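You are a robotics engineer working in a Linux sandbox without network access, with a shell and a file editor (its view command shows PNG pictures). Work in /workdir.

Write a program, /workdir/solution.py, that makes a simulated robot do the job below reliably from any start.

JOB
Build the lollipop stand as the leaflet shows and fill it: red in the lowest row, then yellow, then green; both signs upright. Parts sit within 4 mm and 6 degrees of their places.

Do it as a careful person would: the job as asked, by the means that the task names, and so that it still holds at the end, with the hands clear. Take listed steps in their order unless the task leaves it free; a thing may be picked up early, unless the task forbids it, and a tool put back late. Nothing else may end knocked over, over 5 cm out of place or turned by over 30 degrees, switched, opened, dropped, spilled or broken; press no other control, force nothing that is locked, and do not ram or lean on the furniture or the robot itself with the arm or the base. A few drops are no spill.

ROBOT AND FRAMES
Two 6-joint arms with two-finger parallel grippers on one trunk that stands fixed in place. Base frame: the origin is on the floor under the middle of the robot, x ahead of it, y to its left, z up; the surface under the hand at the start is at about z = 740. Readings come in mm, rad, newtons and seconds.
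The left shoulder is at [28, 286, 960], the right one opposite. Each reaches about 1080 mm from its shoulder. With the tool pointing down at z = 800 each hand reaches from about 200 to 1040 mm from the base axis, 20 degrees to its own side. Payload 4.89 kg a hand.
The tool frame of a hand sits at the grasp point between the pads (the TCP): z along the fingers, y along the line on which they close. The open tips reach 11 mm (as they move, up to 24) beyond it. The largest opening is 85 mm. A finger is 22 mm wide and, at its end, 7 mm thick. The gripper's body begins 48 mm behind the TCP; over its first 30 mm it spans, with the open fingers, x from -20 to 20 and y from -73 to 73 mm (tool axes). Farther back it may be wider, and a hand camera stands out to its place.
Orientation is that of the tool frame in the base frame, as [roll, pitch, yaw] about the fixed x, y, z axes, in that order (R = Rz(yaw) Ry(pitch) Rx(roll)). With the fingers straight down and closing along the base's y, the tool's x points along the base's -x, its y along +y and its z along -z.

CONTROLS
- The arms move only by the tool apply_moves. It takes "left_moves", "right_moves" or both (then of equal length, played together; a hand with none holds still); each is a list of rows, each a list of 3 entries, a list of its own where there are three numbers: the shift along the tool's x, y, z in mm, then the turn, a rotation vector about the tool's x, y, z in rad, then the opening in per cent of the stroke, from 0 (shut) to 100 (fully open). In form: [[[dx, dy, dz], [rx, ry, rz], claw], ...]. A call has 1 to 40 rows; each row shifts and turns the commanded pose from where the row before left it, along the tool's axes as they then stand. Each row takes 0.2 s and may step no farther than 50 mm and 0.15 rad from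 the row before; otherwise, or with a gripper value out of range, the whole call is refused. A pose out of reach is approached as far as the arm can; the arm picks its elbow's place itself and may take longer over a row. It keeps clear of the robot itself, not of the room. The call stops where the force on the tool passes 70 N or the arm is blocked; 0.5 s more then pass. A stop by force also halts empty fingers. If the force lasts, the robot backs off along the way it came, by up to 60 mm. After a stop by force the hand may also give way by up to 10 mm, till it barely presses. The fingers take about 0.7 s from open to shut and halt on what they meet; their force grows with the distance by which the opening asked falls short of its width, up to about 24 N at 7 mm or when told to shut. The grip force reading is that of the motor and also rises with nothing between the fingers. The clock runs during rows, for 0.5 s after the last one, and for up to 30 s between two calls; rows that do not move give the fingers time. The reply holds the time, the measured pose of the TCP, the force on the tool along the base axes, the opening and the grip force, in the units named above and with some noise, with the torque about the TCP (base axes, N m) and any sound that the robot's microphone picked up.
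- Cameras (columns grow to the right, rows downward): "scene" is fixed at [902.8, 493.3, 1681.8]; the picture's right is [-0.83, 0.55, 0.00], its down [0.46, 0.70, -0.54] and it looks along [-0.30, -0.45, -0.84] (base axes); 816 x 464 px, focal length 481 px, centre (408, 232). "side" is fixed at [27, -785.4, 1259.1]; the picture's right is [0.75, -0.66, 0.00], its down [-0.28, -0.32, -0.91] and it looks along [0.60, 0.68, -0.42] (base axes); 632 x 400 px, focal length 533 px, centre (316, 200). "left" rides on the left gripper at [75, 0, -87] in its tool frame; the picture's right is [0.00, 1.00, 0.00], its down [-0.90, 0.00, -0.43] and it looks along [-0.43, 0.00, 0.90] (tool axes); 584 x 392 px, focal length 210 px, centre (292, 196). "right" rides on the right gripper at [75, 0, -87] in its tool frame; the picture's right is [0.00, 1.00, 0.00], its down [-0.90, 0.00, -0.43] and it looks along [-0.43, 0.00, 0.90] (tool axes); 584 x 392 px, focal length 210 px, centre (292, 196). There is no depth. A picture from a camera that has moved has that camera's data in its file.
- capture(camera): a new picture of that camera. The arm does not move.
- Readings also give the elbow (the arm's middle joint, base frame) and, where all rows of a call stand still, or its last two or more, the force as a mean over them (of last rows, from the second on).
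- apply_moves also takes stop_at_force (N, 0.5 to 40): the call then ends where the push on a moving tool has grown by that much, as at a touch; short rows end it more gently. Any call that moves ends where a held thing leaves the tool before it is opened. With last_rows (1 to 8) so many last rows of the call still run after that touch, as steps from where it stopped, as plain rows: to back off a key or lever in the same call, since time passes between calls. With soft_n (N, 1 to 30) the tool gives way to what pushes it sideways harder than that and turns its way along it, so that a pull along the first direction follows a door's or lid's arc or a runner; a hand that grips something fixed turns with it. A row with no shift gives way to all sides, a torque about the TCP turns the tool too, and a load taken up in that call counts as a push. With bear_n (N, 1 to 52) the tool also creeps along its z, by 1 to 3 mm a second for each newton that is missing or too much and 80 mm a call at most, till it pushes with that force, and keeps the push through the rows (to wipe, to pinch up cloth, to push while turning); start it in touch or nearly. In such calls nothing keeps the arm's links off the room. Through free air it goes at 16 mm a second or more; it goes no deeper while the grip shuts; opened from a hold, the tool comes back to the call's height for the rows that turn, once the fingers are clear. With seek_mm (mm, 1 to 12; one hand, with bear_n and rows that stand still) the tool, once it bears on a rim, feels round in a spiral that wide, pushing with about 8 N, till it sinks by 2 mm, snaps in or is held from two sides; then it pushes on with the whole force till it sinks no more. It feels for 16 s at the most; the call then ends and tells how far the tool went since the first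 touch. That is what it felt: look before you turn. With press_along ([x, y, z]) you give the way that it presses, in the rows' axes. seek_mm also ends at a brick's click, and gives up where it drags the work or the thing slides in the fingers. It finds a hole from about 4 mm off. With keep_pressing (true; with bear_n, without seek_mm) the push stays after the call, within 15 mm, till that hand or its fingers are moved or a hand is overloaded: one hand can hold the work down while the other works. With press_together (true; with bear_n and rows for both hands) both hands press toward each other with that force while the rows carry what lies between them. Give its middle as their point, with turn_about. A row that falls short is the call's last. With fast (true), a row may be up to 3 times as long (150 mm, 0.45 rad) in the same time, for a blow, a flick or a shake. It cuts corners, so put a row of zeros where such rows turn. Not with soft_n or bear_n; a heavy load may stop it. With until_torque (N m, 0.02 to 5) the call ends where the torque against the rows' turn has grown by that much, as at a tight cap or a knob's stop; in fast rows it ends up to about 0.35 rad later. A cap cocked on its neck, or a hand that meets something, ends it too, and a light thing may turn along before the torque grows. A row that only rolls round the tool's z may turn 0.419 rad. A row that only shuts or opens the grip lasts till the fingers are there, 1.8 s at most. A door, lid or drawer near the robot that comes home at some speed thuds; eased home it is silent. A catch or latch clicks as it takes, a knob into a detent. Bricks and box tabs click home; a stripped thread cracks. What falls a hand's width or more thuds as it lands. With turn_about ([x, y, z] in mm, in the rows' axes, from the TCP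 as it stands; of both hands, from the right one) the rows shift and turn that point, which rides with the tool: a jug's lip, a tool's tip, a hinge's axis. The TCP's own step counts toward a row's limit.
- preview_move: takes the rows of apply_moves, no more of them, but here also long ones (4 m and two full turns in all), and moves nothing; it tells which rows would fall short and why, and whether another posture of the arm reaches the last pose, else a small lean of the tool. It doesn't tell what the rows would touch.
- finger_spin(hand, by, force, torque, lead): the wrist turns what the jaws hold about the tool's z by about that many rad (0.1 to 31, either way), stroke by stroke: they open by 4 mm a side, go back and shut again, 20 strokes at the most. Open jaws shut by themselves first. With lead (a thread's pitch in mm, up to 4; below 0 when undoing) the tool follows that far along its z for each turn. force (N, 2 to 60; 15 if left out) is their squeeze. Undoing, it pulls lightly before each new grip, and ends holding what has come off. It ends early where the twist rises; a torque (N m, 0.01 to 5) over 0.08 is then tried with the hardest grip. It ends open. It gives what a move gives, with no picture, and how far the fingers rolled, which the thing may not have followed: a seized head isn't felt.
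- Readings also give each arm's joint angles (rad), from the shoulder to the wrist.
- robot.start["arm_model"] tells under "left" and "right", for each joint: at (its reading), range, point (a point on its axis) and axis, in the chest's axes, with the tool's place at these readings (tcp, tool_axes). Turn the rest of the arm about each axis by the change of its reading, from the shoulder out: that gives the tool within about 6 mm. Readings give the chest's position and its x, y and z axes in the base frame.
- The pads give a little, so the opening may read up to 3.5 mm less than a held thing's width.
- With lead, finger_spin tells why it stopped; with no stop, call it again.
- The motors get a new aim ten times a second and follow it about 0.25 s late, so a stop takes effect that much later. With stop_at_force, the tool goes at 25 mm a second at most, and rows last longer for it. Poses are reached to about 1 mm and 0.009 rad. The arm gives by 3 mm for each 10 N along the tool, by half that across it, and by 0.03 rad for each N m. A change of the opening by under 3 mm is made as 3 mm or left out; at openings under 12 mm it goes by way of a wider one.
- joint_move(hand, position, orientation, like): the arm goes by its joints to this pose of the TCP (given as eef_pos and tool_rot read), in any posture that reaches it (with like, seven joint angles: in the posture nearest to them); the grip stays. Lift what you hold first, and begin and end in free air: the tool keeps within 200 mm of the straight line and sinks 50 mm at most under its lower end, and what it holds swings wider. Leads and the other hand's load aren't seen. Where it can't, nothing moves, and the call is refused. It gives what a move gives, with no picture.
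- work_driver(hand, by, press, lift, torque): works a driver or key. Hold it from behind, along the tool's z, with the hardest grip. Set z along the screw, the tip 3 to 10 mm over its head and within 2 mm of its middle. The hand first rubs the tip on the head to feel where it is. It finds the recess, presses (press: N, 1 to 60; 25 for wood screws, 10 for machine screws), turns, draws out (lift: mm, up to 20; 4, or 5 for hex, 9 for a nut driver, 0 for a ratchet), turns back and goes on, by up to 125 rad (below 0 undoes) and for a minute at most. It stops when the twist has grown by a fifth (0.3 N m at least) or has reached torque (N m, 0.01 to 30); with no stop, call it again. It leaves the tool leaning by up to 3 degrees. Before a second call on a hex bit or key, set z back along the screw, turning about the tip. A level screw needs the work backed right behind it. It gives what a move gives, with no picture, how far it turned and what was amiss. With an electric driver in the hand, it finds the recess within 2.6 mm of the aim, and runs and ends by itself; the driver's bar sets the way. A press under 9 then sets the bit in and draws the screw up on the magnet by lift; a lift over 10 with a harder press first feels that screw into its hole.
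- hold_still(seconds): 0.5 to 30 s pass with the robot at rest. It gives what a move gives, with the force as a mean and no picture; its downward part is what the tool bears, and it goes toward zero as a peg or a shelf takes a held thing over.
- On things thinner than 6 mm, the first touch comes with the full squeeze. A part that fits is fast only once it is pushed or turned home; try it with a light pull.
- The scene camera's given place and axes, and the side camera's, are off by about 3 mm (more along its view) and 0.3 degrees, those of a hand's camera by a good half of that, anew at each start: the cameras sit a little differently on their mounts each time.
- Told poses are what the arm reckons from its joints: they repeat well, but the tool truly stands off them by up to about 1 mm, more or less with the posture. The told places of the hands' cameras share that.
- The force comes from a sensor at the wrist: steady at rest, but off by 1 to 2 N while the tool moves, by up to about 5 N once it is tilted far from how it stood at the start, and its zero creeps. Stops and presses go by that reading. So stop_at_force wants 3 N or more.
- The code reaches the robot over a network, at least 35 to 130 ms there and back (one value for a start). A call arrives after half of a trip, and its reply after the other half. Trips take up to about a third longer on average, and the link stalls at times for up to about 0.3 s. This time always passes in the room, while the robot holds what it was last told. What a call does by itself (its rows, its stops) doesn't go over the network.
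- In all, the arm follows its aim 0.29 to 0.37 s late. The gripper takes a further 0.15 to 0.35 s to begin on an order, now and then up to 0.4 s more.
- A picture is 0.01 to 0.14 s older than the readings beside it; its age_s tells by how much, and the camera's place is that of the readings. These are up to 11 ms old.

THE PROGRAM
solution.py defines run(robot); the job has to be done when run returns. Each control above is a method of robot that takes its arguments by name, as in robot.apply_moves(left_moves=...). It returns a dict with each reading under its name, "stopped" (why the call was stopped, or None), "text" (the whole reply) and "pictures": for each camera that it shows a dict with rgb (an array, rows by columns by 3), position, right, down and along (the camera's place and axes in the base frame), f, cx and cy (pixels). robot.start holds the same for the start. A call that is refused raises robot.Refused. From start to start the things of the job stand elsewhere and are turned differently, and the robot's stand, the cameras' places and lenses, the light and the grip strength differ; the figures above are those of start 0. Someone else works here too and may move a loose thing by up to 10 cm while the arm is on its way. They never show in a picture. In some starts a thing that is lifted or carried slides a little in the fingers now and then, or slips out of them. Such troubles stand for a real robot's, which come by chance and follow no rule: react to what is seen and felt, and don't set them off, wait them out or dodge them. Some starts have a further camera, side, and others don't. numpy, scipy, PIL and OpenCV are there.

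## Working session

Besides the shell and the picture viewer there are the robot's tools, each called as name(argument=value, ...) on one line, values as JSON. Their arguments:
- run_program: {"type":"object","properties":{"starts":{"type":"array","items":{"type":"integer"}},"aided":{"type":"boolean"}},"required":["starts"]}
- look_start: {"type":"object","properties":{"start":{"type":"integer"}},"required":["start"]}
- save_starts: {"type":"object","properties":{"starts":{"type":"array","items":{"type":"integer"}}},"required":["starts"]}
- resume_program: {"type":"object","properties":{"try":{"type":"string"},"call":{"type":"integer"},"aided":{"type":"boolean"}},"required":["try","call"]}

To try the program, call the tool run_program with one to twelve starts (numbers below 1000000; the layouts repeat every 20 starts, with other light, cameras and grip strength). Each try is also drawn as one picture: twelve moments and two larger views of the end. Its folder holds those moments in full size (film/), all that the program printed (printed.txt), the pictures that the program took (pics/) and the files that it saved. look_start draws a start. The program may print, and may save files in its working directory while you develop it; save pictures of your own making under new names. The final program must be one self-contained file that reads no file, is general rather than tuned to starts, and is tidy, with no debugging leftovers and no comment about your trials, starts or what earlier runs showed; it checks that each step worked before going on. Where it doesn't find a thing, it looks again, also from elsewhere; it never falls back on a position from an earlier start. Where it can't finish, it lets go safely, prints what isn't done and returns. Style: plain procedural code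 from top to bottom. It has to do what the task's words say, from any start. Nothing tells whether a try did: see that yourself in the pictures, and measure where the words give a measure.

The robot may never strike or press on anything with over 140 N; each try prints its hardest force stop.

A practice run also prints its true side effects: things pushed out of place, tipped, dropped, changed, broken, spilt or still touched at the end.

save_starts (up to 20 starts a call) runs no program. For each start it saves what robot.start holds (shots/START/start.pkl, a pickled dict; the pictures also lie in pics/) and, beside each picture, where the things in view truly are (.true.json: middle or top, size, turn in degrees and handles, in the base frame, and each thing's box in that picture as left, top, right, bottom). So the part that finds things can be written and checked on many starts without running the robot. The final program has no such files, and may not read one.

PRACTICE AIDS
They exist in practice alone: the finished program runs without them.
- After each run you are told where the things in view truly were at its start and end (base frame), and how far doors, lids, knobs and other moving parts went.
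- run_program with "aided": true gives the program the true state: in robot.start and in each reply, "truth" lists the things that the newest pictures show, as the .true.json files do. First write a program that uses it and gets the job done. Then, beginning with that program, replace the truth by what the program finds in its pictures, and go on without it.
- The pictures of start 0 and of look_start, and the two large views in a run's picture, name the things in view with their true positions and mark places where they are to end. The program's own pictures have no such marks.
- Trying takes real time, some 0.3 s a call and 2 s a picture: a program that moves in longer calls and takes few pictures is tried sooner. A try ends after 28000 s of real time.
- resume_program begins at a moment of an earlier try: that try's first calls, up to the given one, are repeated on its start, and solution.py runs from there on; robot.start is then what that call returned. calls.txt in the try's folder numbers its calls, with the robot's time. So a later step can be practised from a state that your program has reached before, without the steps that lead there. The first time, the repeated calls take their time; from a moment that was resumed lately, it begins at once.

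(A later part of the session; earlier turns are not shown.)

```bash
cd /workdir && cat p2.py; ls -d tries/* 2>/dev/null | tail -15
```

```text
# ---------------------------------------------------------------- reach and clearance
# A solid is a row of 16 numbers: middle, axes, half sizes, and a radius by which the box is rounded out.

JOINT_RANGE = np.array([[-170, 61], [-95, 112], [7, 159], [-66, 271], [18, 147], [-175, 175]])
SHOULDER = np.array([60.0, -420.0, 960.0])
MIRROR = {"right": np.array([1.0, 1.0, 1.0]), "left": np.array([1.0, -1.0, 1.0])}


def solid(T, half=(0, 0, 0), radius=0.0):
    return np.concatenate([T[:3, 3], T[:3, :3].ravel(), half, [radius]])


def boxed(pieces, radius=0.0):
    rows = []
    for corners in pieces:
        edges = corners[[4, 2, 1]] - corners[0]
        rows.append(solid(frame(corners.mean(0), unit(edges).T), np.linalg.norm(edges, axis=1) / 2, radius))
    return rows


def corners_of(body):
    half = body[12:15] + body[15]
    return carry(frame(body[:3], body[3:12].reshape(3, 3)), box(*np.ravel([-half, half], "F")))


def placed(poses, solids):
    """Solids carried along by each of some frames: an array of poses by solids by 16."""
    solids, R = np.asarray(solids), poses[:, None, :3, :3]
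    middle = (R @ solids[:, :3, None])[..., 0] + poses[:, None, :3, 3]
    axes = (R @ solids[:, 3:12].reshape(-1, 3, 3)).reshape(len(poses), -1, 9)
    return np.concatenate([middle, axes, np.broadcast_to(solids[:, 12:], middle.shape[:2] + (4,))], -1)


def separation(a, b):
    """A lower bound of the distance within each pair of solids; below zero where they overlap."""
    Ra, Rb = a[:, 3:12].reshape(-1, 3, 3), b[:, 3:12].reshape(-1, 3, 3)
    R = Ra.transpose(0, 2, 1) @ Rb
    t = np.einsum("nij,ni->nj", Ra, b[:, :3] - a[:, :3])
    back = np.einsum("nij,ni->nj", R, t)
    own, other = np.broadcast_to(np.eye(3), R.shape), R.transpose(0, 2, 1)
    nearest = [t - np.clip(t, -a[:, 12:15], a[:, 12:15]), np.einsum("nij,nj->ni", R, back - np.clip(back, -b[:, 12:15], b[:, 12:15]))]
    axes = np.concatenate([own, other, np.cross(own[:, :, None], other[:, None]).reshape(-1, 9, 3), np.stack(nearest, 1)], 1)
    length = np.linalg.norm(axes, axis=-1)
    gaps = np.abs(axes @ t[..., None]) - np.abs(axes) @ a[:, 12:15, None] - np.abs(axes @ R) @ b[:, 12:15, None]
    return np.where(length > 1e-6, gaps[..., 0] / (length + 1e-12), -99).max(1) - a[:, 15] - b[:, 15]


def nearness(moving, obstacles, far=30.0):
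    """For each set of moving solids, the least distance to the obstacles, counted up to far."""
    obstacles = np.asarray(obstacles)
    flat = moving.reshape(-1, 16)
    size = np.linalg.norm(flat[:, 12:15], axis=1) + flat[:, 15] + far
    least, pairs = np.full(len(flat), far), []
    for k, obstacle in enumerate(obstacles):
        local = np.abs((flat[:, :3] - obstacle[:3]) @ obstacle[3:12].reshape(3, 3)) - obstacle[12:15]
        near = np.flatnonzero((np.maximum(local, 0) ** 2).sum(1) < (size + obstacle[15]) ** 2)
        pairs.append(np.stack([near, np.full(len(near), k)]))
    pairs = np.hstack(pairs)
    for i, k in np.array_split(pairs, pairs.shape[1] // 4000 + 1, axis=1):
        np.minimum.at(least, i, separation(flat[i], obstacles[k]))
    return least.reshape(moving.shape[:2]).min(1)


def posture(side, poses):
    """The arm's joint angles at each tool pose, the degrees it has to spare there, and points along its links."""
    z, x = poses[:, :3, 2] * MIRROR[side], poses[:, :3, 0] * MIRROR[side]
    wrist = poses[:, :3, 3] * MIRROR[side] - 242.1 * z - SHOULDER
    radius = np.hypot(wrist[:, 0], wrist[:, 1])
    pan = np.arctan2(wrist[:, 1], wrist[:, 0]) - np.arcsin(133.8 / np.maximum(radius, 134))
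    ahead = np.stack([np.cos(pan), np.sin(pan), 0 * pan], -1)
    across = np.cross(UP, ahead)
    link = unit(np.cross(z, across) + 1e-9)
    forearm_end = wrist - 100 * link
    out, up = (forearm_end * ahead).sum(1), forearm_end[:, 2]
    cosine = np.clip((out ** 2 + up ** 2 - 425 ** 2 - 392 ** 2) / (2 * 425 * 392), -1, 1)
    elbow = np.arccos(cosine)
    lift = np.arctan2(out, up) - np.arctan2(392 * np.sin(elbow), 425 + 392 * cosine)
    pitch = lift + elbow - np.arctan2(-link[:, 2], (link * ahead).sum(1))
    roll = np.arctan2((x * np.cross(link, z)).sum(1), -(x * link).sum(1))
    joints = np.degrees(np.stack([pan, lift, elbow, pitch, np.arccos(np.clip((z * across).sum(1), -1, 1)), roll], -1))
    spare = np.column_stack([joints - JOINT_RANGE[:, 0], JOINT_RANGE[:, 1] - joints, (radius - 210) / 8]).min(1)
    elbow_at = 425 * (np.sin(lift)[:, None] * ahead + np.cos(lift)[:, None] * UP)
    forearm = [elbow_at + share * (forearm_end - 127 * across - elbow_at) for share in (0.4, 0.6, 0.8, 1.0)]
    points = np.stack([wrist + 55 * z, wrist, wrist - 25 * z, forearm_end, forearm_end - 60 * across] + forearm, 1)
    return joints, spare, (points + SHOULDER) * MIRROR[side]


def tool_pose(side, joints):
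    pan, lift, elbow, pitch, tilt, roll = np.radians(joints)
    ahead = np.array([np.cos(pan), np.sin(pan), 0.0])
    across = np.cross(UP, ahead)
    upper, fore, link = (np.sin(a) * ahead + np.cos(a) * UP for a in (lift, lift + elbow, lift + elbow - pitch + np.pi / 2))
    z = np.cos(tilt) * across + np.sin(tilt) * np.cross(across, link)
    x = np.sin(roll) * np.cross(link, z) - np.cos(roll) * link
    position = SHOULDER + 425 * upper + 392 * fore + 133.8 * across + 100 * link + 242.1 * z
    position, x, z = np.array([position, x, z]) * MIRROR[side]
    return frame(position, np.array([x, np.cross(z, x), z]).T)


def hand_solids(gap):
    """The hand in its tool frame; the farther from the finger tips, the more margin is built in."""
    face, tip = gap / 2, tip_reach(gap)
    solids = boxed([box(-20, 20, -70, 70, -92, -50), box(-57, -30, -23, 23, -123, -83), box(38, 105, -22, 22, -125, -82)], 2)
    solids.append(solid(shift(z=-150), (12, 12, 34), 29))
    for side in (1, -1):
        flip = [1, side, 1]
        solids += boxed([box(-11, 11, face, face + 7.5, tip - 38, tip) * flip, box(-7, 7, face, face + 12.5, tip - 38, tip - 5) * flip])
        solids += boxed([box(-14, 14, face - 2, face + 31, -36, tip - 38) * flip, box(-19, 19, 8, face / 2 + 52, -50, -34) * flip], 1)
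    return solids


def arm_solids(side, pose, gap):
    points = posture(side, pose[None])[2][0]
    elbow = points[5] + 2 * (points[5] - points[6])
    upper = [solid(shift(*p), radius=100) for p in np.linspace(elbow, points[5], 3)]
    return list(placed(pose[None], hand_solids(gap))[0]) + [solid(shift(*p), radius=80) for p in points] + upper


def clearance(side, poses, gap, obstacles, load=(), margin=7):
    """How far hand, load and arm stay from the obstacles at each pose; -99 where the joints lack their margin."""
    poses = np.asarray(poses)
    _, spare, points = posture(side, poses)
    reached, result = spare > margin, np.full(len(poses), -99.0)
    if reached.any():
        arm = np.tile(solid(np.eye(4), radius=58), (reached.sum(), points.shape[1], 1))
        arm[..., :3] = points[reached]
        result[reached] = nearness(np.hstack([placed(poses[reached], hand_solids(gap) + list(load)), arm]), obstacles)
    return result


def line(A, B, step=44.0, step_angle=7.5):
    """Poses from A (left out) straight to B."""
    swing = Rotation.from_matrix(B[:3, :3] @ A[:3, :3].T).as_rotvec(degrees=True)
    n = int(max(apart(A, B)[0] / step, np.linalg.norm(swing) / step_angle)) + 1
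    return [frame(A[:3, 3] + share * (B[:3, 3] - A[:3, 3]), (nudge([0, 0, 0, *(share * swing)]) @ A)[:3, :3])
            for share in np.arange(1, n + 1) / n]


def sweep(side, A, B, step=44.0, step_angle=7.5):
    """Poses from A (left out) to B, with the joints turning evenly."""
    first, last = posture(side, np.array([A, B]))[0]
    coarse = [tool_pose(side, joints) for joints in np.linspace(first, last, 7)]
    longest = np.max([np.divide(apart(S, T), (step, step_angle)) for S, T in zip(coarse, coarse[1:])])
    return [tool_pose(side, joints) for joints in np.linspace(first, last, int(6 * longest) + 2)[1:]]


def raised(side, T, height):
    """A pose lifted to a height, and drawn toward the shoulder or away from it as far as the arm needs."""
    inward = unit((SHOULDER * MIRROR[side] - T[:3, 3]) * [1, 1, 0])
    poses = np.array([shift(*(inward * d + UP * (height - T[2, 3]))) @ T for d in sorted(range(-160, 300, 20), key=abs)])
    joints, spare, _ = posture(side, poses)
    good = (spare > 3) & (joints[:, 2] > 24)
    return poses[np.argmax(good)] if height > T[2, 3] and good.any() else T


def route(side, start, goal, gap, obstacles, load=()):
    """The lowest way from pose to pose that stays clear, or None."""
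    ends = clearance(side, [start, goal], gap, obstacles, load, -99) - 2
    if ends[1] < -4:
        return None
    margin = min(posture(side, start[None])[1][0], 3) - 2
    for height, move in itertools.product((0, 860, 920, 980, 1040, 1100, 1160), (line, lambda *poses: sweep(side, *poses))):
        A, B = raised(side, start, height), raised(side, goal, height)
        up, across, down = [start] + line(start, A, 15), move(A, B, 15, 4), line(B, goal, 15)
        poses = np.array(up + across + down)
        if np.abs(np.diff(posture(side, poses)[0], axis=0)).max() < 20:
            growing = [min(ends + 0.04 * np.array([sum(apart(T, A)), sum(apart(T, B))])) for T in across]
            needed = np.minimum(15, [ends[0]] * len(up) + growing + [ends[1]] * len(down))
            if (clearance(side, poses, gap, obstacles, load, margin) > needed).all():
                way = line(start, A) + move(A, B) + line(B, goal)
                return [T for T, before in zip(way, [start] + way) if sum(apart(T, before)) > 0.01] or [goal]
    return None
```

```bash
cd /workdir && cat lg.sh lf.sh rep.py | head -60; ls runs | tail -22; for s in 229 230 231 232 233 234 236 237 238 239; do echo "== $s"; cat runs/056_start$s/printed.txt | sort | uniq -c | sort -rn | head -6; done; ls runs/056_start238
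```

```text
#!/bin/bash
# lg.sh rundir : log without moves and detections
grep -v '^   [.#]' runs/$1/log.txt | grep -v '^\(green\|red\|yellow\) \[' | grep -v '^\(leaflet\|block\|slot\|rail [01]\)'
#!/bin/bash
# lf.sh rundir : only the recovery story
./lg.sh $1 | grep -v '^\(base\|fit\|pre\|held\|rings\|swing\|hole\|stands\|site\|cal\|rack\|edge\|left\|doubt\|print\)' | grep -v '^hunt [a-z 0-9]* \[[^]]*\]$' | cut -c1-150
# replay helpers: loads the program + a run's pictures
import json,glob,sys,time,pickle,os
for f in ('p1.py','p2.py','p3.py','dbg.py','p4.py','p5.py'): exec(open('/workdir/'+f).read())
def LOG(*a): print(*a)
LAST['p']={}
def rundir(n,s=None): return sorted(glob.glob(f'/workdir/runs/{n:03d}_start{"*" if s is None else s}'))
def metas(D): return [json.loads(l) for l in open(D+'/meta.jsonl')]
def pics(D): return sorted([f for f in glob.glob(D+'/pics/*.png') if not os.path.basename(f).startswith('000')],key=lambda f:int(os.path.basename(f).split('_')[0]))
def load(D,k,M=None,F=None):
    M=M or metas(D); F=F or pics(D); m=M[k]; f=F[k]; p=json.load(open(f.replace('.png','.json')))
    v=dict(m,rgb=cv2.imread(f)[:,:,::-1].copy(),tint=np.float32(m['tint']),at=np.array(m['at']),tool=np.array(m['tool']),f=p['f'],centre=np.array([p['cx'],p['cy']])-.5,channels={},file=f)
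    v['open']=free_of(v,[carry(v['tool'],q) for q in hand_outline(m['gap'])])
    v['depths']=np.full(v['open'].shape,5000,np.float32)
    return v
def state(v):
    things.clear(); seats.clear()
    things.update({k:np.array(a) for k,a in v['things'].items()})
    seats.update({k:inverse(things['base'])@things[k] for k in v['seats']})
    LAST['p']={'truth':v['truth']}
def show(v,pieces=(),pts=(),sc=1):
    im=np.clip(v['rgb']*(0.65+0.35*v['open'][...,None]),0,255).astype(np.uint8)[:,:,::-1].copy()
    im=cv2.resize(im,None,fx=sc,fy=sc,interpolation=cv2.INTER_CUBIC)
    for P in pieces:
        q,n=outline_samples(v,[P])
        for a in project(v,q)[0]: cv2.circle(im,tuple(int(k) for k in (a+.5)*sc),0,(0,255,255),1)
    for p in pts: cv2.circle(im,tuple(int(k) for k in np.clip((project(v,p)[0]+.5)*sc,-9999,9999)),1,(255,255,0),-1)
    return im
def crop(v,im,point,half,sc=1):
    c=(project(v,point)[0]*sc).astype(int); h=int(half*sc); im=cv2.copyMakeBorder(im,h,h,h,h,cv2.BORDER_CONSTANT)
    c=np.clip(c,0,[im.shape[1]-2*h,im.shape[0]-2*h]); return im[c[1]:c[1]+2*h,c[0]:c[0]+2*h]
def sheet(ims,cols,name='v/a.png'):
    ims=list(ims)+[np.zeros_like(ims[0])]*(-len(ims)%cols)
    cv2.imwrite('/workdir/'+name,np.vstack([np.hstack(ims[i:i+cols]) for i in range(0,len(ims),cols)]))
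053_start209
053_start210
053_start211
053_start212
053_start213
053_start214
053_start215
053_start216
053_start218
053_start219
054_start219
055_start216
056_start229
056_start230
056_start231
056_start232
056_start233
056_start234
056_start236
056_start237
056_start238
056_start239
== 229
      1 green lollipop 2: there is no clear way
      1 The stand is built and filled.
== 230
      1 a cheek: it does not sit right
      1 The stand is built and filled.
== 231
      8 yellow lollipop 4: no loose one is to be seen
      3 yellow lollipop 4: no grasp is free
      1 yellow lollipop 4: it slipped out of the fingers
      1 yellow lollipop 3: it slipped out of the fingers
      1 Not done: yellow lollipop 4, and the steps after it.
== 232
     11 a cheek: no grasp is free
      1 a cheek: it slipped out of the fingers
      1 Not done: a cheek, and the steps after it.
== 233
      1 a rail: the fingers did not close on it
      1 The stand is built and filled.
== 234
      1 a rail: the fingers met something on their way
      1 The stand is built and filled.
== 236
      1 yellow lollipop 4: no grasp is free
      1 yellow lollipop 2: the fingers met something on their way
      1 The stand is built and filled.
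== 237
     12 red lollipop 4: no loose one is to be seen
      2 red lollipop 2: it slipped out of the fingers
      1 yellow lollipop 4: no grasp is free
      1 yellow lollipop 3: it is not where it was seen
      1 freeing the lollipops: it slipped out of the fingers
      1 Not done: red lollipop 4, and the steps after it.
== 238
     11 yellow lollipop 4: no loose one is to be seen
      1 yellow lollipop 4: it slipped out of the fingers
      1 Not done: yellow lollipop 4, and the steps after it.
== 239
      1 red lollipop 1: the fingers did not close on it
      1 The stand is built and filled.
calls.txt
film
film.png
pics
printed.txt
solution.py
```

```bash
cd /workdir && cat p3.py | sed -n 1,290p
```

```text
# ---------------------------------------------------------------- pictures

def ramp(value, low, high):
    return np.clip((value - low) / (high - low), 0, 1)


def project(view, points):
    """Pixel places and depths of points."""
    local = (np.asarray(points, float) - view["at"][:3, 3]) @ view["at"][:3, :3]
    depth = local[..., 2]
    return local[..., :2] * (view["f"] / np.maximum(depth, 4.0))[..., None] + view["centre"], depth


def ray(view, pixel):
    return unit(view["at"][:3, :3] @ np.append((pixel - view["centre"]) / view["f"], 1.0))


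def sample(image, pixels, outside=0.0):
    flat = np.asarray(pixels, np.float32).reshape(-1, 2)
    wide = np.resize(flat, (len(flat) // 1024 + 1, 1024, 2))
    values = cv2.remap(image, wide, None, cv2.INTER_LINEAR, borderValue=outside)
    return values.reshape((-1,) + image.shape[2:])[:len(flat)].reshape(np.shape(pixels)[:-1] + image.shape[2:])


def free_of(view, pieces, grow=2):
    """A mask that is 1 where none of the convex pieces is in the picture."""
    mask = np.ones(view["rgb"].shape[:2], np.uint8)
    for piece in pieces:
        pixels, depth = project(view, piece)
        if depth.max() > 4:
            cv2.fillConvexPoly(mask, cv2.convexHull(np.round(pixels).astype(np.int32)), 0)
    return cv2.erode(mask, np.ones((2 * grow + 1,) * 2, np.uint8)).astype(np.float32)


def without(view, pieces, grow=2):
    return dict(view, open=view["open"] * free_of(view, pieces, grow))


def behind(view, pieces):
    """A picture together with the depth at which some boxes block each pixel's sight."""
    depths = view["depths"].copy()
    for piece, body in zip(pieces, boxed(pieces)):
        rows, columns = np.nonzero(free_of(view, [piece], 1) == 0)
        axes = body[3:12].reshape(3, 3)
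        rays = np.c_[(np.c_[columns, rows] - view["centre"]) / view["f"], np.ones(len(rows))] @ view["at"][:3, :3].T @ axes
        entries = ((body[:3] - view["at"][:3, 3]) @ axes - np.sign(rays) * body[12:15]) / (rays + 1e-12)
        depths[rows, columns] = np.minimum(depths[rows, columns], entries.max(1))
    return dict(view, depths=depths)


def sighted(view, points):
    """The pixel places of points, and whether the picture shows them."""
    pixels, depth = project(view, points)
    return pixels, (sample(view["open"], pixels) > 0.99) & (depth > 30) & (depth < sample(view["depths"], pixels) + 4)


def shown(views, name, points):
    """A channel's mean at each point over the pictures that show it, and their count."""
    total, count = np.zeros((2,) + np.shape(points)[:-1], np.float32)
    for view in views:
        pixels, seen = sighted(view, points)
        total += seen * sample(channel(view, name), pixels)
        count += seen
    return total / np.maximum(count, 1), count


def table_tint(views):
    """The colour of the grey table as a camera shows it."""
    spots = np.array(list(itertools.product(range(350, 760, 10), range(-450, 460, 10), [TABLE])))
    colours = np.vstack([sample(view["rgb"].astype(np.float32), project(view, spots)[0])[sighted(view, spots)[1]] for view in views])
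    colours = colours[(colours.max(1) < 245) & (colours.min(1) > 60)]
    tint = np.median(colours / colours.mean(1, keepdims=True), axis=0)
    return tint.astype(np.float32)


def channel(view, name):
    """A colour measure of a picture: 'is ...' is a share from 0 to 1, the others are plain differences.

    A picture keeps only its three latest measures, to save memory.
    """
    kept = view["channels"]
    if name not in kept:
        r, g, b = (plane.astype(np.float32) / tint for plane, tint in zip(cv2.split(view["rgb"]), view["tint"]))
        top = np.maximum(np.maximum(r, g), b) + 20
        measures = {
            "red": lambda: r - np.maximum(g, b),
            "yellow": lambda: np.minimum(r, g) - b - 0.5 * np.maximum(r - g, 0),
            "green": lambda: g - np.maximum(r, b),
            "blue": lambda: b - r,
            "pink": lambda: np.minimum(r, b) - g + 0.3 * (r - g),
            "wood": lambda: r - b,
            "light": lambda: (r + g + b) / 3,
            "dark": lambda: -(r + g + b) / 3,
            "white": lambda: np.minimum(np.minimum(r, g), b),
            "thin": lambda: cv2.morphologyEx(channel(view, "white"), cv2.MORPH_TOPHAT, np.ones((9, 9), np.uint8)),
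            "shade": lambda: -np.log((r + g + b) / 3 + 10),
            "is red": lambda: ramp(channel(view, "red") / top, 0.2, 0.55),
            "is yellow": lambda: ramp(channel(view, "yellow") / top, 0.12, 0.42),
            "is green": lambda: ramp(channel(view, "green") / top, 0.05, 0.35),
            "is blue": lambda: ramp(channel(view, "blue") / top, 0.25, 0.45),
            "is pink": lambda: ramp((np.minimum(r, b) - g) / top, 0.05, 0.14),
            "is wood": lambda: ramp(channel(view, "wood") / top, 0.15, 0.3) * ramp((g - b) / top, 0.04, 0.12) * ramp((r - g) / top, 0.02, 0.08),
            "cheek": lambda: channel(view, "is blue"),
            "plate": lambda: cv2.morphologyEx(channel(view, "is yellow"), cv2.MORPH_CLOSE, np.ones((7, 7), np.uint8)),
            "sign": lambda: cv2.morphologyEx(channel(view, "is pink"), cv2.MORPH_CLOSE, np.ones((15, 15), np.uint8)),
            "is ring": lambda: ramp(channel(view, "blue") / top, 0.0, 0.3),
        }
        kept[name] = measures[name]().astype(np.float32)
    kept[name] = kept.pop(name)
    if len(kept) > 3:
        del kept[next(iter(kept))]
    return kept[name]


# ---------------------------------------------------------------- coarse search over the table

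WORK_AREA = (220, 1100, -760, 640)
BACK_AREA = (660, 1140, -600, 500)


def plan_map(views, name, z, area, cell):
    """A channel as it lies on the level z, and the count of the pictures that show each spot."""
    x, y = np.meshgrid(np.arange(area[0], area[1], cell), np.arange(area[2], area[3], cell), indexing="ij")
    return shown(views, name, np.stack([x, y, np.full(x.shape, z)], -1))


def search(views, probes, yaws, area=WORK_AREA, cell=3.0, count=1, spacing=40.0):
    """The best places of a pattern lying on the table, as (score, frame).

    A probe is (channel, height, points, reference points or None, cap); it adds the channel's mean at the
    points, less that at the reference points, up to the cap.
    """
    rim = int(240 / cell)
    maps = {}
    for name, z, *_ in probes:
        if (name, z) not in maps:
            values, seen = plan_map(views, name, TABLE + z, area, cell)
            maps[name, z] = np.pad(np.where(seen > 0, values, np.nan), rim, constant_values=np.nan)
    rows, columns = values.shape

    def mean_at(image, points, yaw):
        steps = np.round(np.asarray(points) @ turn("z", yaw)[:2, :2].T / cell).astype(int) + rim
        return sum(image[i:i + rows, j:j + columns] for i, j in steps) / len(steps)

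    best, best_yaw = np.full((rows, columns), -9.0, np.float32), np.zeros((rows, columns))
    for yaw in yaws:
        score = 0
        for name, z, points, reference, cap in probes:
            value = mean_at(maps[name, z], points, yaw)
            if reference is not None:
                value = value - mean_at(maps[name, z], reference, yaw)
            score = score + np.nan_to_num(np.clip(value / cap, -1, 1)) / len(probes)
        best_yaw[score > best] = yaw
        best = np.maximum(best, score)
    best, found = best + 0.2 * (cv2.blur(best, (3, 3)) - best), []
    for _ in range(count):
        i, j = np.unravel_index(np.argmax(best), best.shape)
        found.append((float(best[i, j]), lying(area[0] + i * cell, area[2] + j * cell, best_yaw[i, j])))
        cv2.circle(best, (int(j), int(i)), int(spacing / cell), -9, -1)
    return found


def rim_probes(name, half_x, half_y, z, cap, depth=6):
    """Probes that compare the inside of a rectangle with its outside, all along its rim."""
    probes = []
    for side in (-1, 1):
        for share in (-0.8, -0.27, 0.27, 0.8):
            probes.append((name, z, [(side * (half_x - depth), share * half_y)], [(side * (half_x + depth), share * half_y)], cap))
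            probes.append((name, z, [(share * half_x, side * (half_y - depth))], [(share * half_x, side * (half_y + depth))], cap))
    return probes


def base_probes():
    probes = rim_probes("shade", 94, 122, 18, 0.4)
    for x, y in itertools.product((-45, 0, 45), (-1, 1)):
        probes.append(("shade", 18, [(x, 100 * y)], [(x, 88 * y), (x, 112 * y)], 0.3))
    return probes


def leaflet_probes():
    probes = [("shade", 0, [(-7, y)], [(7, y)], 0.15) for y in range(-180, 181, 60)]
    for z, side in itertools.product((10, 40), (-1, 1)):
        probes.append(("shade", z, [(0.577 * z, 220 * side)], [(0.577 * z, 203 * side)], 0.15))
    return probes


def rail_probes():
    probes = []
    for x in HOLES:
        probes.append(("is ring", 25, [(x - 3, 0), (x + 3, 0), (x, -3), (x, 3)], [(x - 15, 0), (x + 15, 0)], 0.4))
        probes.append(("shade", 25, [(x, 0)], [(x - 15, 0), (x + 15, 0)], 0.3))
    for x in (-100, 100):
        probes.append(("light", 25, [(x, -5), (x, 5)], [(x, -19), (x, 19)], 60))
    return probes


def rack_probes(names):
    marks = {"cheek": ("is blue", ((25, (-62, -20, 20, 62)), (65, (-62, -25)), (140, (-62,)))),
             "plate": ("is yellow", ((34, (-34, 0, 34)),)),
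             "sign": ("is pink", ((88, (-100, -50, 0, 50, 100)), (22, (-110, 110))))}
    probes = rim_probes("is wood", 63, 134, 18, 1.0, 9)[::3]
    for name in names:
        colour, levels = marks[kind_of(name)]
        for z, spots in levels:
            probes += [(colour, z + 6, carry(IN_RACK[name], [(x, 0, 0)])[:, :2], None, 1.0) for x in spots]
    return probes


# ---------------------------------------------------------------- fitting outlines and dots

def outline_samples(view, pieces):
    """Points on the outline of a union of convex pieces, with the outward direction in the picture."""
    hulls, points, normals = [], [], []
    for piece in pieces:
        pixels = project(view, piece)[0]
        order = cv2.convexHull(pixels.astype(np.float32), returnPoints=False)[:, 0]
        a, b = pixels[order], pixels[np.roll(order, -1)]
        outward = unit((b - a)[:, ::-1] * [1, -1] + 1e-9)
        hulls.append((a, outward))
        for k, (i, j) in enumerate(zip(order, np.roll(order, -1))):
            length = np.linalg.norm(b[k] - a[k])
            n = int(min(length, 4 + length / 4, 50)) * (length > 2.5)
            share = np.linspace(1.2, length - 1.2, n)[:, None] / (length + 1e-9)
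            points.append(piece[i] + share * (piece[j] - piece[i]))
            normals.append(np.tile(outward[k], (n, 1)))
    points, normals = np.vstack(points), np.vstack(normals)
    pixels, depth = project(view, points)
    keep = depth > 25
    for a, outward in hulls:
        keep &= (((pixels + 0.4 * normals)[:, None] - a) * outward).sum(-1).max(1) > 0
    return points[keep], normals[keep]


def find_edges(image, mask, pixels, normals, reach):
    """Where the image falls off along each normal: the places, and flags for 'in sight' and 'found'."""
    steps = np.arange(-reach - 1.5, reach + 1.6, 0.5)
    lines = pixels[:, None] + steps[:, None] * normals[:, None]
    along = normals[:, None, ::-1] * [1, -1]
    profile = sum(sample(image, lines + k * along) for k in (-0.8, 0, 0.8)) / 3
    clear = sample(mask, lines) > 0.99
    fall = np.where(clear[:, :-4] & clear[:, 4:], profile[:, :-4] - profile[:, 4:], 0)
    middle = steps[2:-2]
    crests = fall[:, 1:-1] * (fall[:, 1:-1] >= np.maximum(fall[:, :-2], fall[:, 2:]))
    peak = np.argmax(crests * (1 - 0.4 * np.abs(middle[1:-1]) / reach), axis=1) + 1
    low, top, high = (fall[np.arange(len(peak)), peak + k] for k in (-1, 0, 1))
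    offset = middle[peak] + np.clip(0.25 * (low - high) / np.minimum(low - 2 * top + high, -1e-6), -0.5, 0.5)
    in_sight = clear[:, np.abs(steps) <= 2.5].all(1)
    return pixels + offset[:, None] * normals, in_sight, in_sight & (top > 10) & (top >= np.maximum(low, high))


def fit_outline(sights, T, spread, reaches=(8, 4, 2.5), camera=np.zeros(6)):
    """Moves a frame so that the outlines of its shapes meet the edges in the pictures.

    A sight is (picture, the shape's pieces, the channel in which it stands out). spread and camera say how far
    each of the six freedoms of the frame and of the camera may be off.
    Returns the frame, the share of the visible outline that was met, and the camera's correction.
    """
    spread = np.concatenate([spread, camera])
    free = np.flatnonzero(spread)

    def state(x):
        twelve = np.zeros(12)
        twelve[free] = x[:-1] * spread[free]
        correction = nudge(twelve[6:])
        return T @ nudge(twelve[:6]), [dict(view, at=view["at"] @ correction) for view, _, _ in sights], correction

    def misses(x):
        now, views, _ = state(x)
        across = [((project(views[k], carry(now, p))[0] - e) * n).sum(1) for k, p, n, e in matches]
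        return np.concatenate([np.concatenate(across) + 0.15 * x[-1], x])

    x = np.zeros(len(free) + 1)
    for reach in reaches:
        (now, views, _), matches, total = state(x), [], 0
        for k, (view, (_, pieces, name)) in enumerate(zip(views, sights)):
            points, normals = outline_samples(view, [carry(now, piece) for piece in pieces])
            if len(points):
                edges, in_sight, found = find_edges(channel(view, name), view["open"], project(view, points)[0], normals, reach)
                matches.append((k, carry(inverse(now), points[found]), normals[found], edges[found]))
                total += in_sight.sum()
        if sum(len(match[1]) for match in matches) < 8:
            return T, 0.0, np.eye(4)
        x = least_squares(misses, x, loss="cauchy", f_scale=reach / 5, max_nfev=20).x
    return state(x)[0], float((np.abs(misses(x)[:-len(x)]) < 1.0).sum() / total), state(x)[2]


def find_dot(view, name, spot, radius, reach):
    """The pixel at the middle of a round mark that lies in a frame's plane near its origin, or None."""
    if between(spot[:3, 2], view["at"][:3, 3] - spot[:3, 3]) > 68:
```

```bash
cd /workdir && grep -H "slipped\|does not come\|does not sit\|does not go in\|does not stand" runs/0[2-5]*/printed.txt | sed 's#runs/##; s#/printed.txt##' | sort | uniq -c | awk '{$1=$1};1' | cut -c1-110; ls -d runs/0[2-5]* | wc -l; head -5 runs/056_start238/calls.txt; grep -n -i "left the\|leaves\|thud\|slip" runs/056_start238/calls.txt | head
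```

```text
1 020_start1:a rail: it does not sit right
2 020_start1:the price plate: it does not sit right
1 020_start2:a rail: it does not sit right
1 022_start1:green lollipop 4: it slipped out of the fingers
1 022_start3:green lollipop 3: it does not stand in its hole
1 022_start4:the price plate: it slipped out of the fingers
1 022_start5:a rail: it slipped out of the fingers
1 022_start6:a rail: it slipped out of the fingers
1 022_start6:yellow lollipop 4: it slipped out of the fingers
1 022_start7:a rail: it slipped out of the fingers
1 023_start4:a cheek: it slipped out of the fingers
1 023_start6:green lollipop 1: it slipped out of the fingers
1 023_start6:red lollipop 1: it slipped out of the fingers
1 023_start6:red lollipop 4: it slipped out of the fingers
1 023_start6:yellow lollipop 4: it slipped out of the fingers
1 023_start8:a cheek: it slipped out of the fingers
1 023_start8:a rail: it slipped out of the fingers
1 024_start10:a rail: it slipped out of the fingers
2 024_start10:green lollipop 2: it slipped out of the fingers
1 024_start4:a rail: it slipped out of the fingers
1 025_start11:a cheek: it slipped out of the fingers
1 025_start11:the price plate: it slipped out of the fingers
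1 025_start12:a cheek: it slipped out of the fingers
1 025_start12:the price plate: it slipped out of the fingers
1 025_start12:the sign: it slipped out of the fingers
1 025_start13:a cheek: it slipped out of the fingers
1 025_start15:a cheek: it slipped out of the fingers
1 025_start15:a rail: it slipped out of the fingers
2 025_start15:the price plate: it slipped out of the fingers
1 025_start15:the sign: it slipped out of the fingers
1 027_start9:the sign: it slipped out of the fingers
1 028_start7:the sign: it slipped out of the fingers
1 029_start4:the sign: it slipped out of the fingers
1 030_start13:a cheek: it does not sit right
2 030_start13:a cheek: it slipped out of the fingers
2 030_start13:a rail: it slipped out of the fingers
2 030_start14:a cheek: it slipped out of the fingers
2 030_start14:a rail: it slipped out of the fingers
1 030_start14:clearing the site: it slipped out of the fingers
2 030_start16:a cheek: it slipped out of the fingers
2 030_start16:a rail: it slipped out of the fingers
2 030_start17:a cheek: it slipped out of the fingers
2 030_start17:a rail: it slipped out of the fingers
2 030_start18:a cheek: it slipped out of the fingers
1 030_start18:a rail: it slipped out of the fingers
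1 030_start18:clearing the site: it slipped out of the fingers
6 030_start19:a cheek: it does not go in
2 030_start19:a cheek: it slipped out of the fingers
3 031_start0:a cheek: it slipped out of the fingers
1 031_start0:the price plate: it slipped out of the fingers
1 031_start19:a cheek: it slipped out of the fingers
1 031_start19:the price plate: it slipped out of the fingers
2 031_start1:a cheek: it slipped out of the fingers
1 031_start1:the price plate: it slipped out of the fingers
1 031_start2:the price plate: it slipped out of the fingers
1 032_start32:the price plate: it slipped out of the fingers
1 032_start33:green lollipop 2: it does not stand in its hole
2 033_start31:green lollipop 1: it slipped out of the fingers
2 033_start31:red lollipop 1: it slipped out of the fingers
1 033_start31:yellow lollipop 1: it slipped out of the fingers
1 033_start31:yellow lollipop 2: it slipped out of the fingers
2 034_start34:green lollipop 2: it slipped out of the fingers
1 035_start34:green lollipop 1: it slipped out of the fingers
1 036_start22:green lollipop 1: it slipped out of the fingers
1 036_start22:green lollipop 3: it slipped out of the fingers
2 036_start22:red lollipop 1: it slipped out of the fingers
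1 036_start22:yellow lollipop 1: it slipped out of the fingers
1 036_start22:yellow lollipop 2: it slipped out of the fingers
1 037_start32:green lollipop 1: it slipped out of the fingers
1 037_start32:green lollipop 3: it slipped out of the fingers
1 037_start32:yellow lollipop 1: it slipped out of the fingers
1 037_start32:yellow lollipop 2: it slipped out of the fingers
2 038_start34:green lollipop 3: it slipped out of the fingers
2 038_start34:red lollipop 3: it slipped out of the fingers
2 038_start34:yellow lollipop 2: it slipped out of the fingers
2 039_start31:green lollipop 1: it slipped out of the fingers
1 039_start31:red lollipop 2: it slipped out of the fingers
2 039_start31:red lollipop 3: it slipped out of the fingers
2 039_start31:yellow lollipop 1: it slipped out of the fingers
1 040_start116:a rail: it slipped out of the fingers
1 040_start117:red lollipop 1: it slipped out of the fingers
1 043_start37:It could not be put back: it slipped out of the fingers
1 043_start77:It could not be put back: it slipped out of the fingers
2 044_start37:freeing the lollipops: it slipped out of the fingers
1 045_start77:It could not be put back: it slipped out of the fingers
1 046_start37:freeing the lollipops: it slipped out of the fingers
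1 047_start77:freeing the lollipops: it slipped out of the fingers
2 051_start137:freeing the lollipops: it slipped out of the fingers
3 051_start37:freeing the lollipops: it slipped out of the fingers
5 051_start77:freeing the lollipops: it slipped out of the fingers
6 051_start97:freeing the lollipops: it slipped out of the fingers
1 052_start206:yellow lollipop 4: it slipped out of the fingers
2 052_start217:freeing the lollipops: it slipped out of the fingers
2 052_start217:red lollipop 3: it slipped out of the fingers
1 053_start213:red lollipop 4: it does not stand in its hole
1 053_start219:a cheek: it slipped out of the fingers
1 054_start219:a rail: it slipped out of the fingers
1 055_start216:a cheek: it slipped out of the fingers
2 055_start216:a rail: it slipped out of the fingers
1 055_start216:the sign: it slipped out of the fingers
1 056_start230:a cheek: it does not sit right
1 056_start231:yellow lollipop 3: it slipped out of the fingers
1 056_start231:yellow lollipop 4: it slipped out of the fingers
1 056_start232:a cheek: it slipped out of the fingers
1 056_start237:freeing the lollipops: it slipped out of the fingers
2 056_start237:red lollipop 2: it slipped out of the fingers
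1 056_start238:yellow lollipop 4: it slipped out of the fingers
107
1 1.9 s apply_moves
2 3.3 s apply_moves
3 3.4 s capture
4 5.2 s apply_moves
5 6.2 s apply_moves
```

```bash
cd /workdir && cat p3.py | sed -n 290,560p
```

```text
    if between(spot[:3, 2], view["at"][:3, 3] - spot[:3, 3]) > 68:
        return None
    grid = np.arange(-radius - reach - 3, radius + reach + 3.1, 0.5)
    x, y = np.meshgrid(grid, grid, indexing="ij")
    pixels = project(view, carry(spot, np.stack([x, y, 0 * x], -1)))[0]
    patch, clear = sample(channel(view, name), pixels), sample(view["open"], pixels) > 0.99
    n = int(2 * radius + 5)
    distance = np.hypot(*np.mgrid[-n:n + 1, -n:n + 1]) / 2
    mark = np.clip(radius + 0.5 - distance, 0, 1)
    if name == "blue":
        mark *= np.clip(distance - 0.6 * radius + 0.5, 0, 1)
    match = cv2.matchTemplate(patch, cv2.GaussianBlur(mark, (0, 0), 1.5).astype(np.float32), cv2.TM_CCOEFF_NORMED)
    i, j = np.unravel_index(np.argmax(match), match.shape)
    inside = 0 < i < len(match) - 1 and 0 < j < len(match) - 1
    if not inside or match[i, j] < 0.6 or not clear[i + 3:i + 2 * n - 2, j + 3:j + 2 * n - 2].all():
        return None
    fine = [0.25 * (a - c) / min(a - 2 * b + c, -1e-6) for a, b, c in (match[i - 1:i + 2, j], match[i, j - 1:j + 2])]
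    return project(view, carry(spot, [grid[i + n] + fine[0], grid[j + n] + fine[1], 0]))[0]


def fit_dots(views, dots, T, name, radius, spread, reach=7.0):
    """Moves a frame so that its dots meet the marks in the pictures; returns it and how many were met."""
    spread = np.asarray(spread, float)
    matches = []
    for view in views:
        for dot in dots:
            pixel = find_dot(view, name, T @ shift(*dot), radius, reach)
            if pixel is not None:
                matches.append((view, dot, pixel))
    if not matches:
        return T, 0

    def misses(x):
        now = T @ nudge(x * spread)
        return np.concatenate([project(view, carry(now, dot))[0] - pixel for view, dot, pixel in matches] + [0.3 * x])

    x = least_squares(misses, np.zeros(6), loss="soft_l1", f_scale=0.5, max_nfev=30).x
    return T @ nudge(x * spread), int((np.linalg.norm(misses(x)[:-6].reshape(-1, 2), axis=1) < 1.5).sum())


# ---------------------------------------------------------------- finding a part that lies anyhow

PAINT = {"cheek": "blue", "plate": "yellow", "sign": "pink"}


def scattered(frames, kind, shifts, turns, chance):
    """The frames, each shifted and turned about the part's middle at random."""
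    changes, sizes = np.tile(np.eye(4), (len(frames), 1, 1)), chance.normal(size=(2, len(frames), 3)) * (chance.random((2, len(frames), 3)) < 0.6)
    changes[:, :3, :3] = Rotation.from_rotvec(sizes[0] * turns, degrees=True).as_matrix()
    changes[:, :3, 3] = middle_of(kind) - changes[:, :3, :3] @ middle_of(kind) + sizes[1] * shifts
    return frames @ changes


def lowest(kind, frames):
    return (np.vstack(SHAPES[kind]) @ frames[:, 2, :3].T).min(0) + frames[:, 2, 3]


def likely_frames(views, kind, chance, count=15000):
    """Frames from which to begin the search for a part: where its colour shows, or for a rail, a light bar."""
    if kind == "rail":
        return np.array([shift(z=z - 25) @ T for z in (25, 37, 55, 80, 105)
                         for _, T in search(views, rim_probes("white", 118, 12, z, 25), range(0, 180, 3), cell=4, count=4)])
    levels = np.array([3, 12, 22, 32, 45, 60, 80, 100, 130, 160, 200])
    maps = [plan_map(views, kind, TABLE + z, WORK_AREA, 4) for z in levels]
    weights = np.array([cv2.blur(share * seen / (seen + 0.7), (3, 3)) for share, seen in maps], float) ** 8 + 1e-30
    k, i, j = np.unravel_index(chance.choice(weights.size, count, p=weights.ravel() / weights.sum()), weights.shape)
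    attitudes = chance.uniform(-180, 180, (count, 3))
    attitudes[::3, :2], attitudes[1::3, 1] = 0, 0
    attitudes[1::3, 0] = np.copysign(90, attitudes[1::3, 0])
    frames = np.tile(np.eye(4), (count, 1, 1))
    frames[:, :3, :3] = Rotation.from_euler("xyz", attitudes, degrees=True).as_matrix()
    within = middle_of(kind) + chance.uniform(-0.45, 0.45, (count, 3)) * np.ptp(np.vstack(SHAPES[kind]), axis=0)
    frames[:, :3, 3] = np.c_[WORK_AREA[0] + 4 * i, WORK_AREA[2] + 4 * j, TABLE + levels[k]] - (frames[:, :3, :3] @ within[..., None])[..., 0]
    frames[:, 2, 3] += np.where(lowest(kind, frames) < TABLE + 28, TABLE + chance.choice([0, 0, 6, 18], count) - lowest(kind, frames), 0)
    return frames


def cover_scores(views, kind, frames, count):
    """For each frame of a flat part: the pixels within it that have its colour, less those that have not."""
    corners, size = np.array(SHAPES[kind]), np.ptp(SHAPES[kind], axis=(0, 1))
    points = corners.min((0, 1)) * [1, 0, 0] + (np.arange(count)[:, None] * [0.754878, 0, 0.56984]) % 1 * size
    points = points[((points[:, None] >= corners[:, 0]) & (points[:, None] <= corners[:, 7])).all(2).any(1)]
    points, total = points @ frames[:, :3, :3].transpose(0, 2, 1) + frames[:, None, :3, 3], 0
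    for view in views:
        pixels, seen = sighted(view, points)
        rays = points.mean(1) - view["at"][:3, 3]
        scale = view["f"] ** 2 / np.maximum((rays ** 2).sum(1), 1e4) * (np.abs((unit(rays) * frames[:, :3, 1]).sum(1)) + 0.06)
        total = total + scale * (seen * (2 * sample(channel(view, kind), pixels) - 1)).sum(1)
    return total * size[0] * size[2] / count / len(views)


def bar_scores(views, frames):
    """For each frame of a rail: in how many hundredths of its rim its top is lighter than what lies around it."""
    rims = np.array([[(x, y * (12 + gap), 25) for x in range(-110, 111, 20) for y in (-1, 1)]
                     + [(x * (118 + gap), y, 25) for x in (-1, 1) for y in (-8, -3, 3, 8)] for gap in (-3.5, 3.5)])
    points, total, count = rims[:, None] @ frames[:, :3, :3].transpose(0, 2, 1) + frames[:, None, :3, 3], 0, 0.5
    for view in views:
        pixels, seen = sighted(view, points)
        inside, outside = sample(channel(view, "white"), pixels)
        total, count = total + seen.all(0) * np.clip((inside - outside) / 25, -1, 1), count + seen.all(0)
    return 100 * (total / count).mean(1)


def hunt(views, kind, guesses, stand):
    """The best frame of a part and its score, by random climbs from guesses and from all over the table."""
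    def rate(frames, count):
        scores = bar_scores(views, frames) if kind == "rail" else cover_scores(views, kind, frames, count)
        heights = lowest(kind, frames) - TABLE
        floating = (heights > 32) & (np.linalg.norm(frames[:, :2, 3] - stand[:2, 3], axis=1) > 200)
        return scores - 10 * np.maximum(-3 - heights, 0) - 0.7 * floating * np.abs(scores)

    chance = np.random.default_rng(len(views))
    frames = np.vstack([np.reshape(guesses, (-1, 4, 4)), likely_frames(views, kind, chance)])
    scores = rate(frames, 40) + 1e4 * (np.arange(len(frames)) < len(guesses))
    turns = np.array([0, 0.5, 0.5]) if kind == "rail" else 60 / np.linalg.norm(middle_of(kind) + [30, 0, 0])
    for step in (14, 13, 12, 11, 10, 9, 8, 7, 6, 5, 4, 3, 3, 2, 2, 1.5, 1):
        kept, count = frames[np.argsort(-scores)[:int(step ** 2 / 2) + 2]], int(700 / step)
        frames = np.vstack([kept, scattered(np.tile(kept, (200000 // count // len(kept), 1, 1)), kind, 0.7 * step, turns * step, chance)])
        scores = rate(frames, count).reshape(-1, len(kept))
        frames, scores = frames.reshape(-1, len(kept), 4, 4)[scores.argmax(0), np.arange(len(kept))], scores.max(0)
    return frames[scores.argmax()], scores.max()


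def print_upward(views, kind, T):
    """A sign's frame, turned if need be so that its print lies in the upper part."""
    def paint_below(T):
        half, _, height = np.max(SHAPES[kind], (0, 1))
        share, seen = shown(views, "is " + PAINT[kind], carry(T, [(x * half, 0, z * height) for x in np.linspace(-0.6, 0.6, 30) for z in (0.24, 0.28, 0.32)]))
        return np.where(seen, share, 0.85).mean()

    LOG("print", [round(float(paint_below(U)), 2) for U in (T, T @ turned(kind, "y", 180))])  # dbg
    return max((T, T @ turned(kind, "y", 180)), key=paint_below)


# ---------------------------------------------------------------- finding lollipops

def find_balls(views, colour, area, heights, cell=2.5):
    """What may be balls of a colour at some heights above the table, as (score, middle)."""
    distance = np.hypot(*np.mgrid[-9:10, -9:10]) * cell
    inside, around = distance < 11, (distance > 16) & (distance < 22)
    scores = []
    for z in heights:
        share = plan_map(views, "is " + colour, TABLE + z, area, cell)[0]
        scores.append(cv2.filter2D(share, -1, inside / inside.sum() - 0.8 * around / around.sum()) - 0.001 * z)
    best, level, found = np.max(scores, 0), np.argmax(scores, 0), []
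    while best.max() > 0.2 and len(found) < 12:
        i, j = np.unravel_index(np.argmax(best), best.shape)
        found.append((best[i, j], np.array([area[0] + i * cell, area[2] + j * cell, TABLE + heights[level[i, j]]])))
        cv2.circle(best, (int(j), int(i)), int(21 / cell), 0, -1)
    return found


def stick_scores(views, colour, centre, directions):
    """How much the pictures look like a wrapper and a stick leaving a ball in each direction."""
    points = centre + directions[:, None] * np.array([17, 21, 30, 36, 42, 48, 54, 60, 66, 69, 77, 81])[:, None]
    total, count = 0, 0.01
    for view in views:
        pixels, seen = sighted(view, points)
        white = np.minimum(sample(channel(view, "thin"), pixels) / 50, 1)
        value = np.hstack([sample(channel(view, "is " + colour), pixels[:, :2]), white[:, 2:10], -0.5 * white[:, 10:]])
        total, count = total + seen * value, count + seen
    return (total / count).sum(1) / 10


def drawn_lollipop(view, pixels, T, blur):
    """How much of each pixel the coloured wrapper and the stick of a lollipop cover."""
    camera = inverse(T) @ view["at"]
    eye, rays = camera[:3, 3], unit(np.c_[(pixels - view["centre"]) / view["f"], np.ones(len(pixels))] @ camera[:3, :3].T)
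    softness = blur * np.linalg.norm(eye) / view["f"]

    def inside(margin):
        return 0.5 + 0.5 * np.tanh(margin / softness)

    misses = [np.linalg.norm(np.cross(rays, eye - UP * z), axis=1) for z, _ in WRAPPER]
    wrapper = inside(np.max([radius - miss for miss, (_, radius) in zip(misses, WRAPPER)], axis=0))
    hit = eye[2] - rays[:, 2] * (rays @ eye + np.sqrt(np.maximum(BALL ** 2 - misses[0] ** 2, 0)))
    band = (inside(2.2 - hit) - inside(-2.2 - hit)) * inside(BALL + 1 - misses[0])
    nearest = eye - rays * (rays[:, :2] @ eye[:2] / (rays[:, :2] ** 2).sum(1))[:, None]
    aside = np.linalg.norm(nearest[:, :2], axis=1)
    stick = (inside(STICK_RADIUS - aside) - inside(-STICK_RADIUS - aside)) * inside(STICK - nearest[:, 2]) * inside(nearest[:, 2] - 25)
    return wrapper * (1 - band), stick


def fit_lollipop(views, colour, T, spread, tip_height=None):
    """Moves a lollipop until its drawing is like the pictures; returns it and the likeness of wrapper and stick."""
    spread, x, likeness = np.array([*spread, 0.0]), np.zeros(6), [0.0, 0.0]

    def moved(x):
        return shift(*(x * spread)[:3]) @ T @ nudge([0, 0, 0, *(x * spread)[3:]])

    def compared(x):
        for view, pixels, part, seen in patches:
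            drawn = drawn_lollipop(view, pixels, moved(x), blur)[part]
            gain = max(drawn @ seen / (drawn @ drawn + 1e-6), 0.5)
            yield part, drawn, seen / gain

    def misses(x):
        resting = [] if tip_height is None else [0.5 * (carry(moved(x), UP * STICK)[2] - tip_height)]
        return np.concatenate([drawn - seen for _, drawn, seen in compared(x)] + [0.3 * x, resting])

    for blur, margin in ((1.6, 5.0), (1.1, 3.0)):
        patches = []
        for view in views:
            for part, name, scale, piece in ((0, "is " + colour, 1, box(-13, 13, -13, 13, -13, 22)), (1, "thin", 60, box(-2, 2, -2, 2, 30, STICK + 2))):
                corners, depth = project(view, carry(moved(x), piece + np.sign(piece - piece.mean(0)) * margin))
                if depth.min() > 30:
                    area = np.zeros(view["open"].shape, np.uint8)
                    cv2.fillConvexPoly(area, cv2.convexHull(np.round(corners).astype(np.int32)), 1)
                    rows, columns = np.nonzero(area * view["open"] * (view["depths"] > depth.mean() - 15))
                    pixels = np.c_[columns, rows].astype(float)
                    if len(rows) > 40 and drawn_lollipop(view, pixels, moved(x), blur)[part].sum() > 15:
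                        patches.append((view, pixels, part, channel(view, name)[rows, columns] / scale))
        if not any(patch[2] == 0 for patch in patches):
            return T, 0.0, 0.0
        x = least_squares(misses, x, loss="soft_l1", f_scale=0.3, max_nfev=12).x
    for part in (0, 1):
        pairs = [np.stack([drawn, seen]) for p, drawn, seen in compared(x) if p == part]
        if pairs:
            spreads = np.cov(np.hstack(pairs))
            likeness[part] = float(spreads[0, 1] / np.sqrt(spreads[0, 0] * spreads[1, 1] + 1e-12))
    return moved(x), *likeness


def fit_across_sight(view, colour, T, turning):
    """Fits a lollipop to one picture while keeping its distance from the camera."""
    sight = pointing(T[:3, 3], T[:3, 3] - view["at"][:3, 3])
    fitted, *likeness = fit_lollipop([dict(view, at=inverse(sight) @ view["at"])], colour, inverse(sight) @ T, (3, 3, 0, turning, turning))
    return sight @ fitted, *likeness


def fit_stick_sideways(view, colour, T):
    """Swings a lollipop across the line of sight until the wrapper's twist and both edges of the stick are met."""
    def strips(name, offsets, spots):
        points = [[(0, y, z) for y in offsets] for z in spots]
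        return sample(channel(view, name), project(view, np.array([carry(F, points) for F in frames]))[0])

    across = unit(np.cross(T[:3, 2], view["at"][:3, 3] - T[:3, 3]))
    facing = frame(T[:3, 3], np.array([np.cross(across, T[:3, 2]), across, T[:3, 2]]).T)
    frames = [facing @ shift(y=y) @ turn("x", angle) for angle in np.arange(-20, 20.1, 0.5) for y in (-0.5, 0, 0.5)]
    edges = np.abs(strips("shade", (-2.8, 2.8), range(29, 70)) - strips("shade", (-1.2, 1.2), range(29, 70)))
    twist = strips("is " + colour, (-7.5, -3, 3, 7.5), range(17, 24)) @ [-1, 1, 1, -1]
    scores = np.sqrt(np.minimum(edges, 0.25).prod(-1)).mean(1) + 0.05 * twist.mean(1)
    return frames[np.argmax(scores)] @ inverse(facing) @ T


def spot_lollipop(views, colour, centre, highest_rest):
    """The frame of the lollipop whose ball is near a point, with the likeness of its wrapper and stick.

    A ball that is too high to rest on anything stands on its stick.
    """
    T = shift(*centre)
    for spread in ([4, 4, 6, 10, 10], [2, 2, 3, 5, 5]):
        tip_heights = max(T[2, 3] - TABLE, BALL) + STICK * DIRECTIONS[:, 2]
        possible = (tip_heights > -2) & ((T[2, 3] < TABLE + highest_rest) | (tip_heights < max(tip_heights.min() + 5, 26)))
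        directions, tip_heights = DIRECTIONS[possible], tip_heights[possible]
        scores = stick_scores(views, colour, T[:3, 3], directions) + 0.08 * (np.abs(tip_heights - STICK_RADIUS) < 2)
        T, *likeness = fit_lollipop(views, colour, pointing(T[:3, 3], directions[np.argmax(scores)]), spread)
    if T[2, 3] < TABLE + BALL + 4 and carry(T, UP * STICK)[2] < TABLE + 7:
        return fit_lollipop(views, colour, pointing([*T[:2, 3], TABLE + BALL], T[:3, 2]), [2, 2, 0, 3, 3], TABLE + STICK_RADIUS)
    return T, *likeness
```

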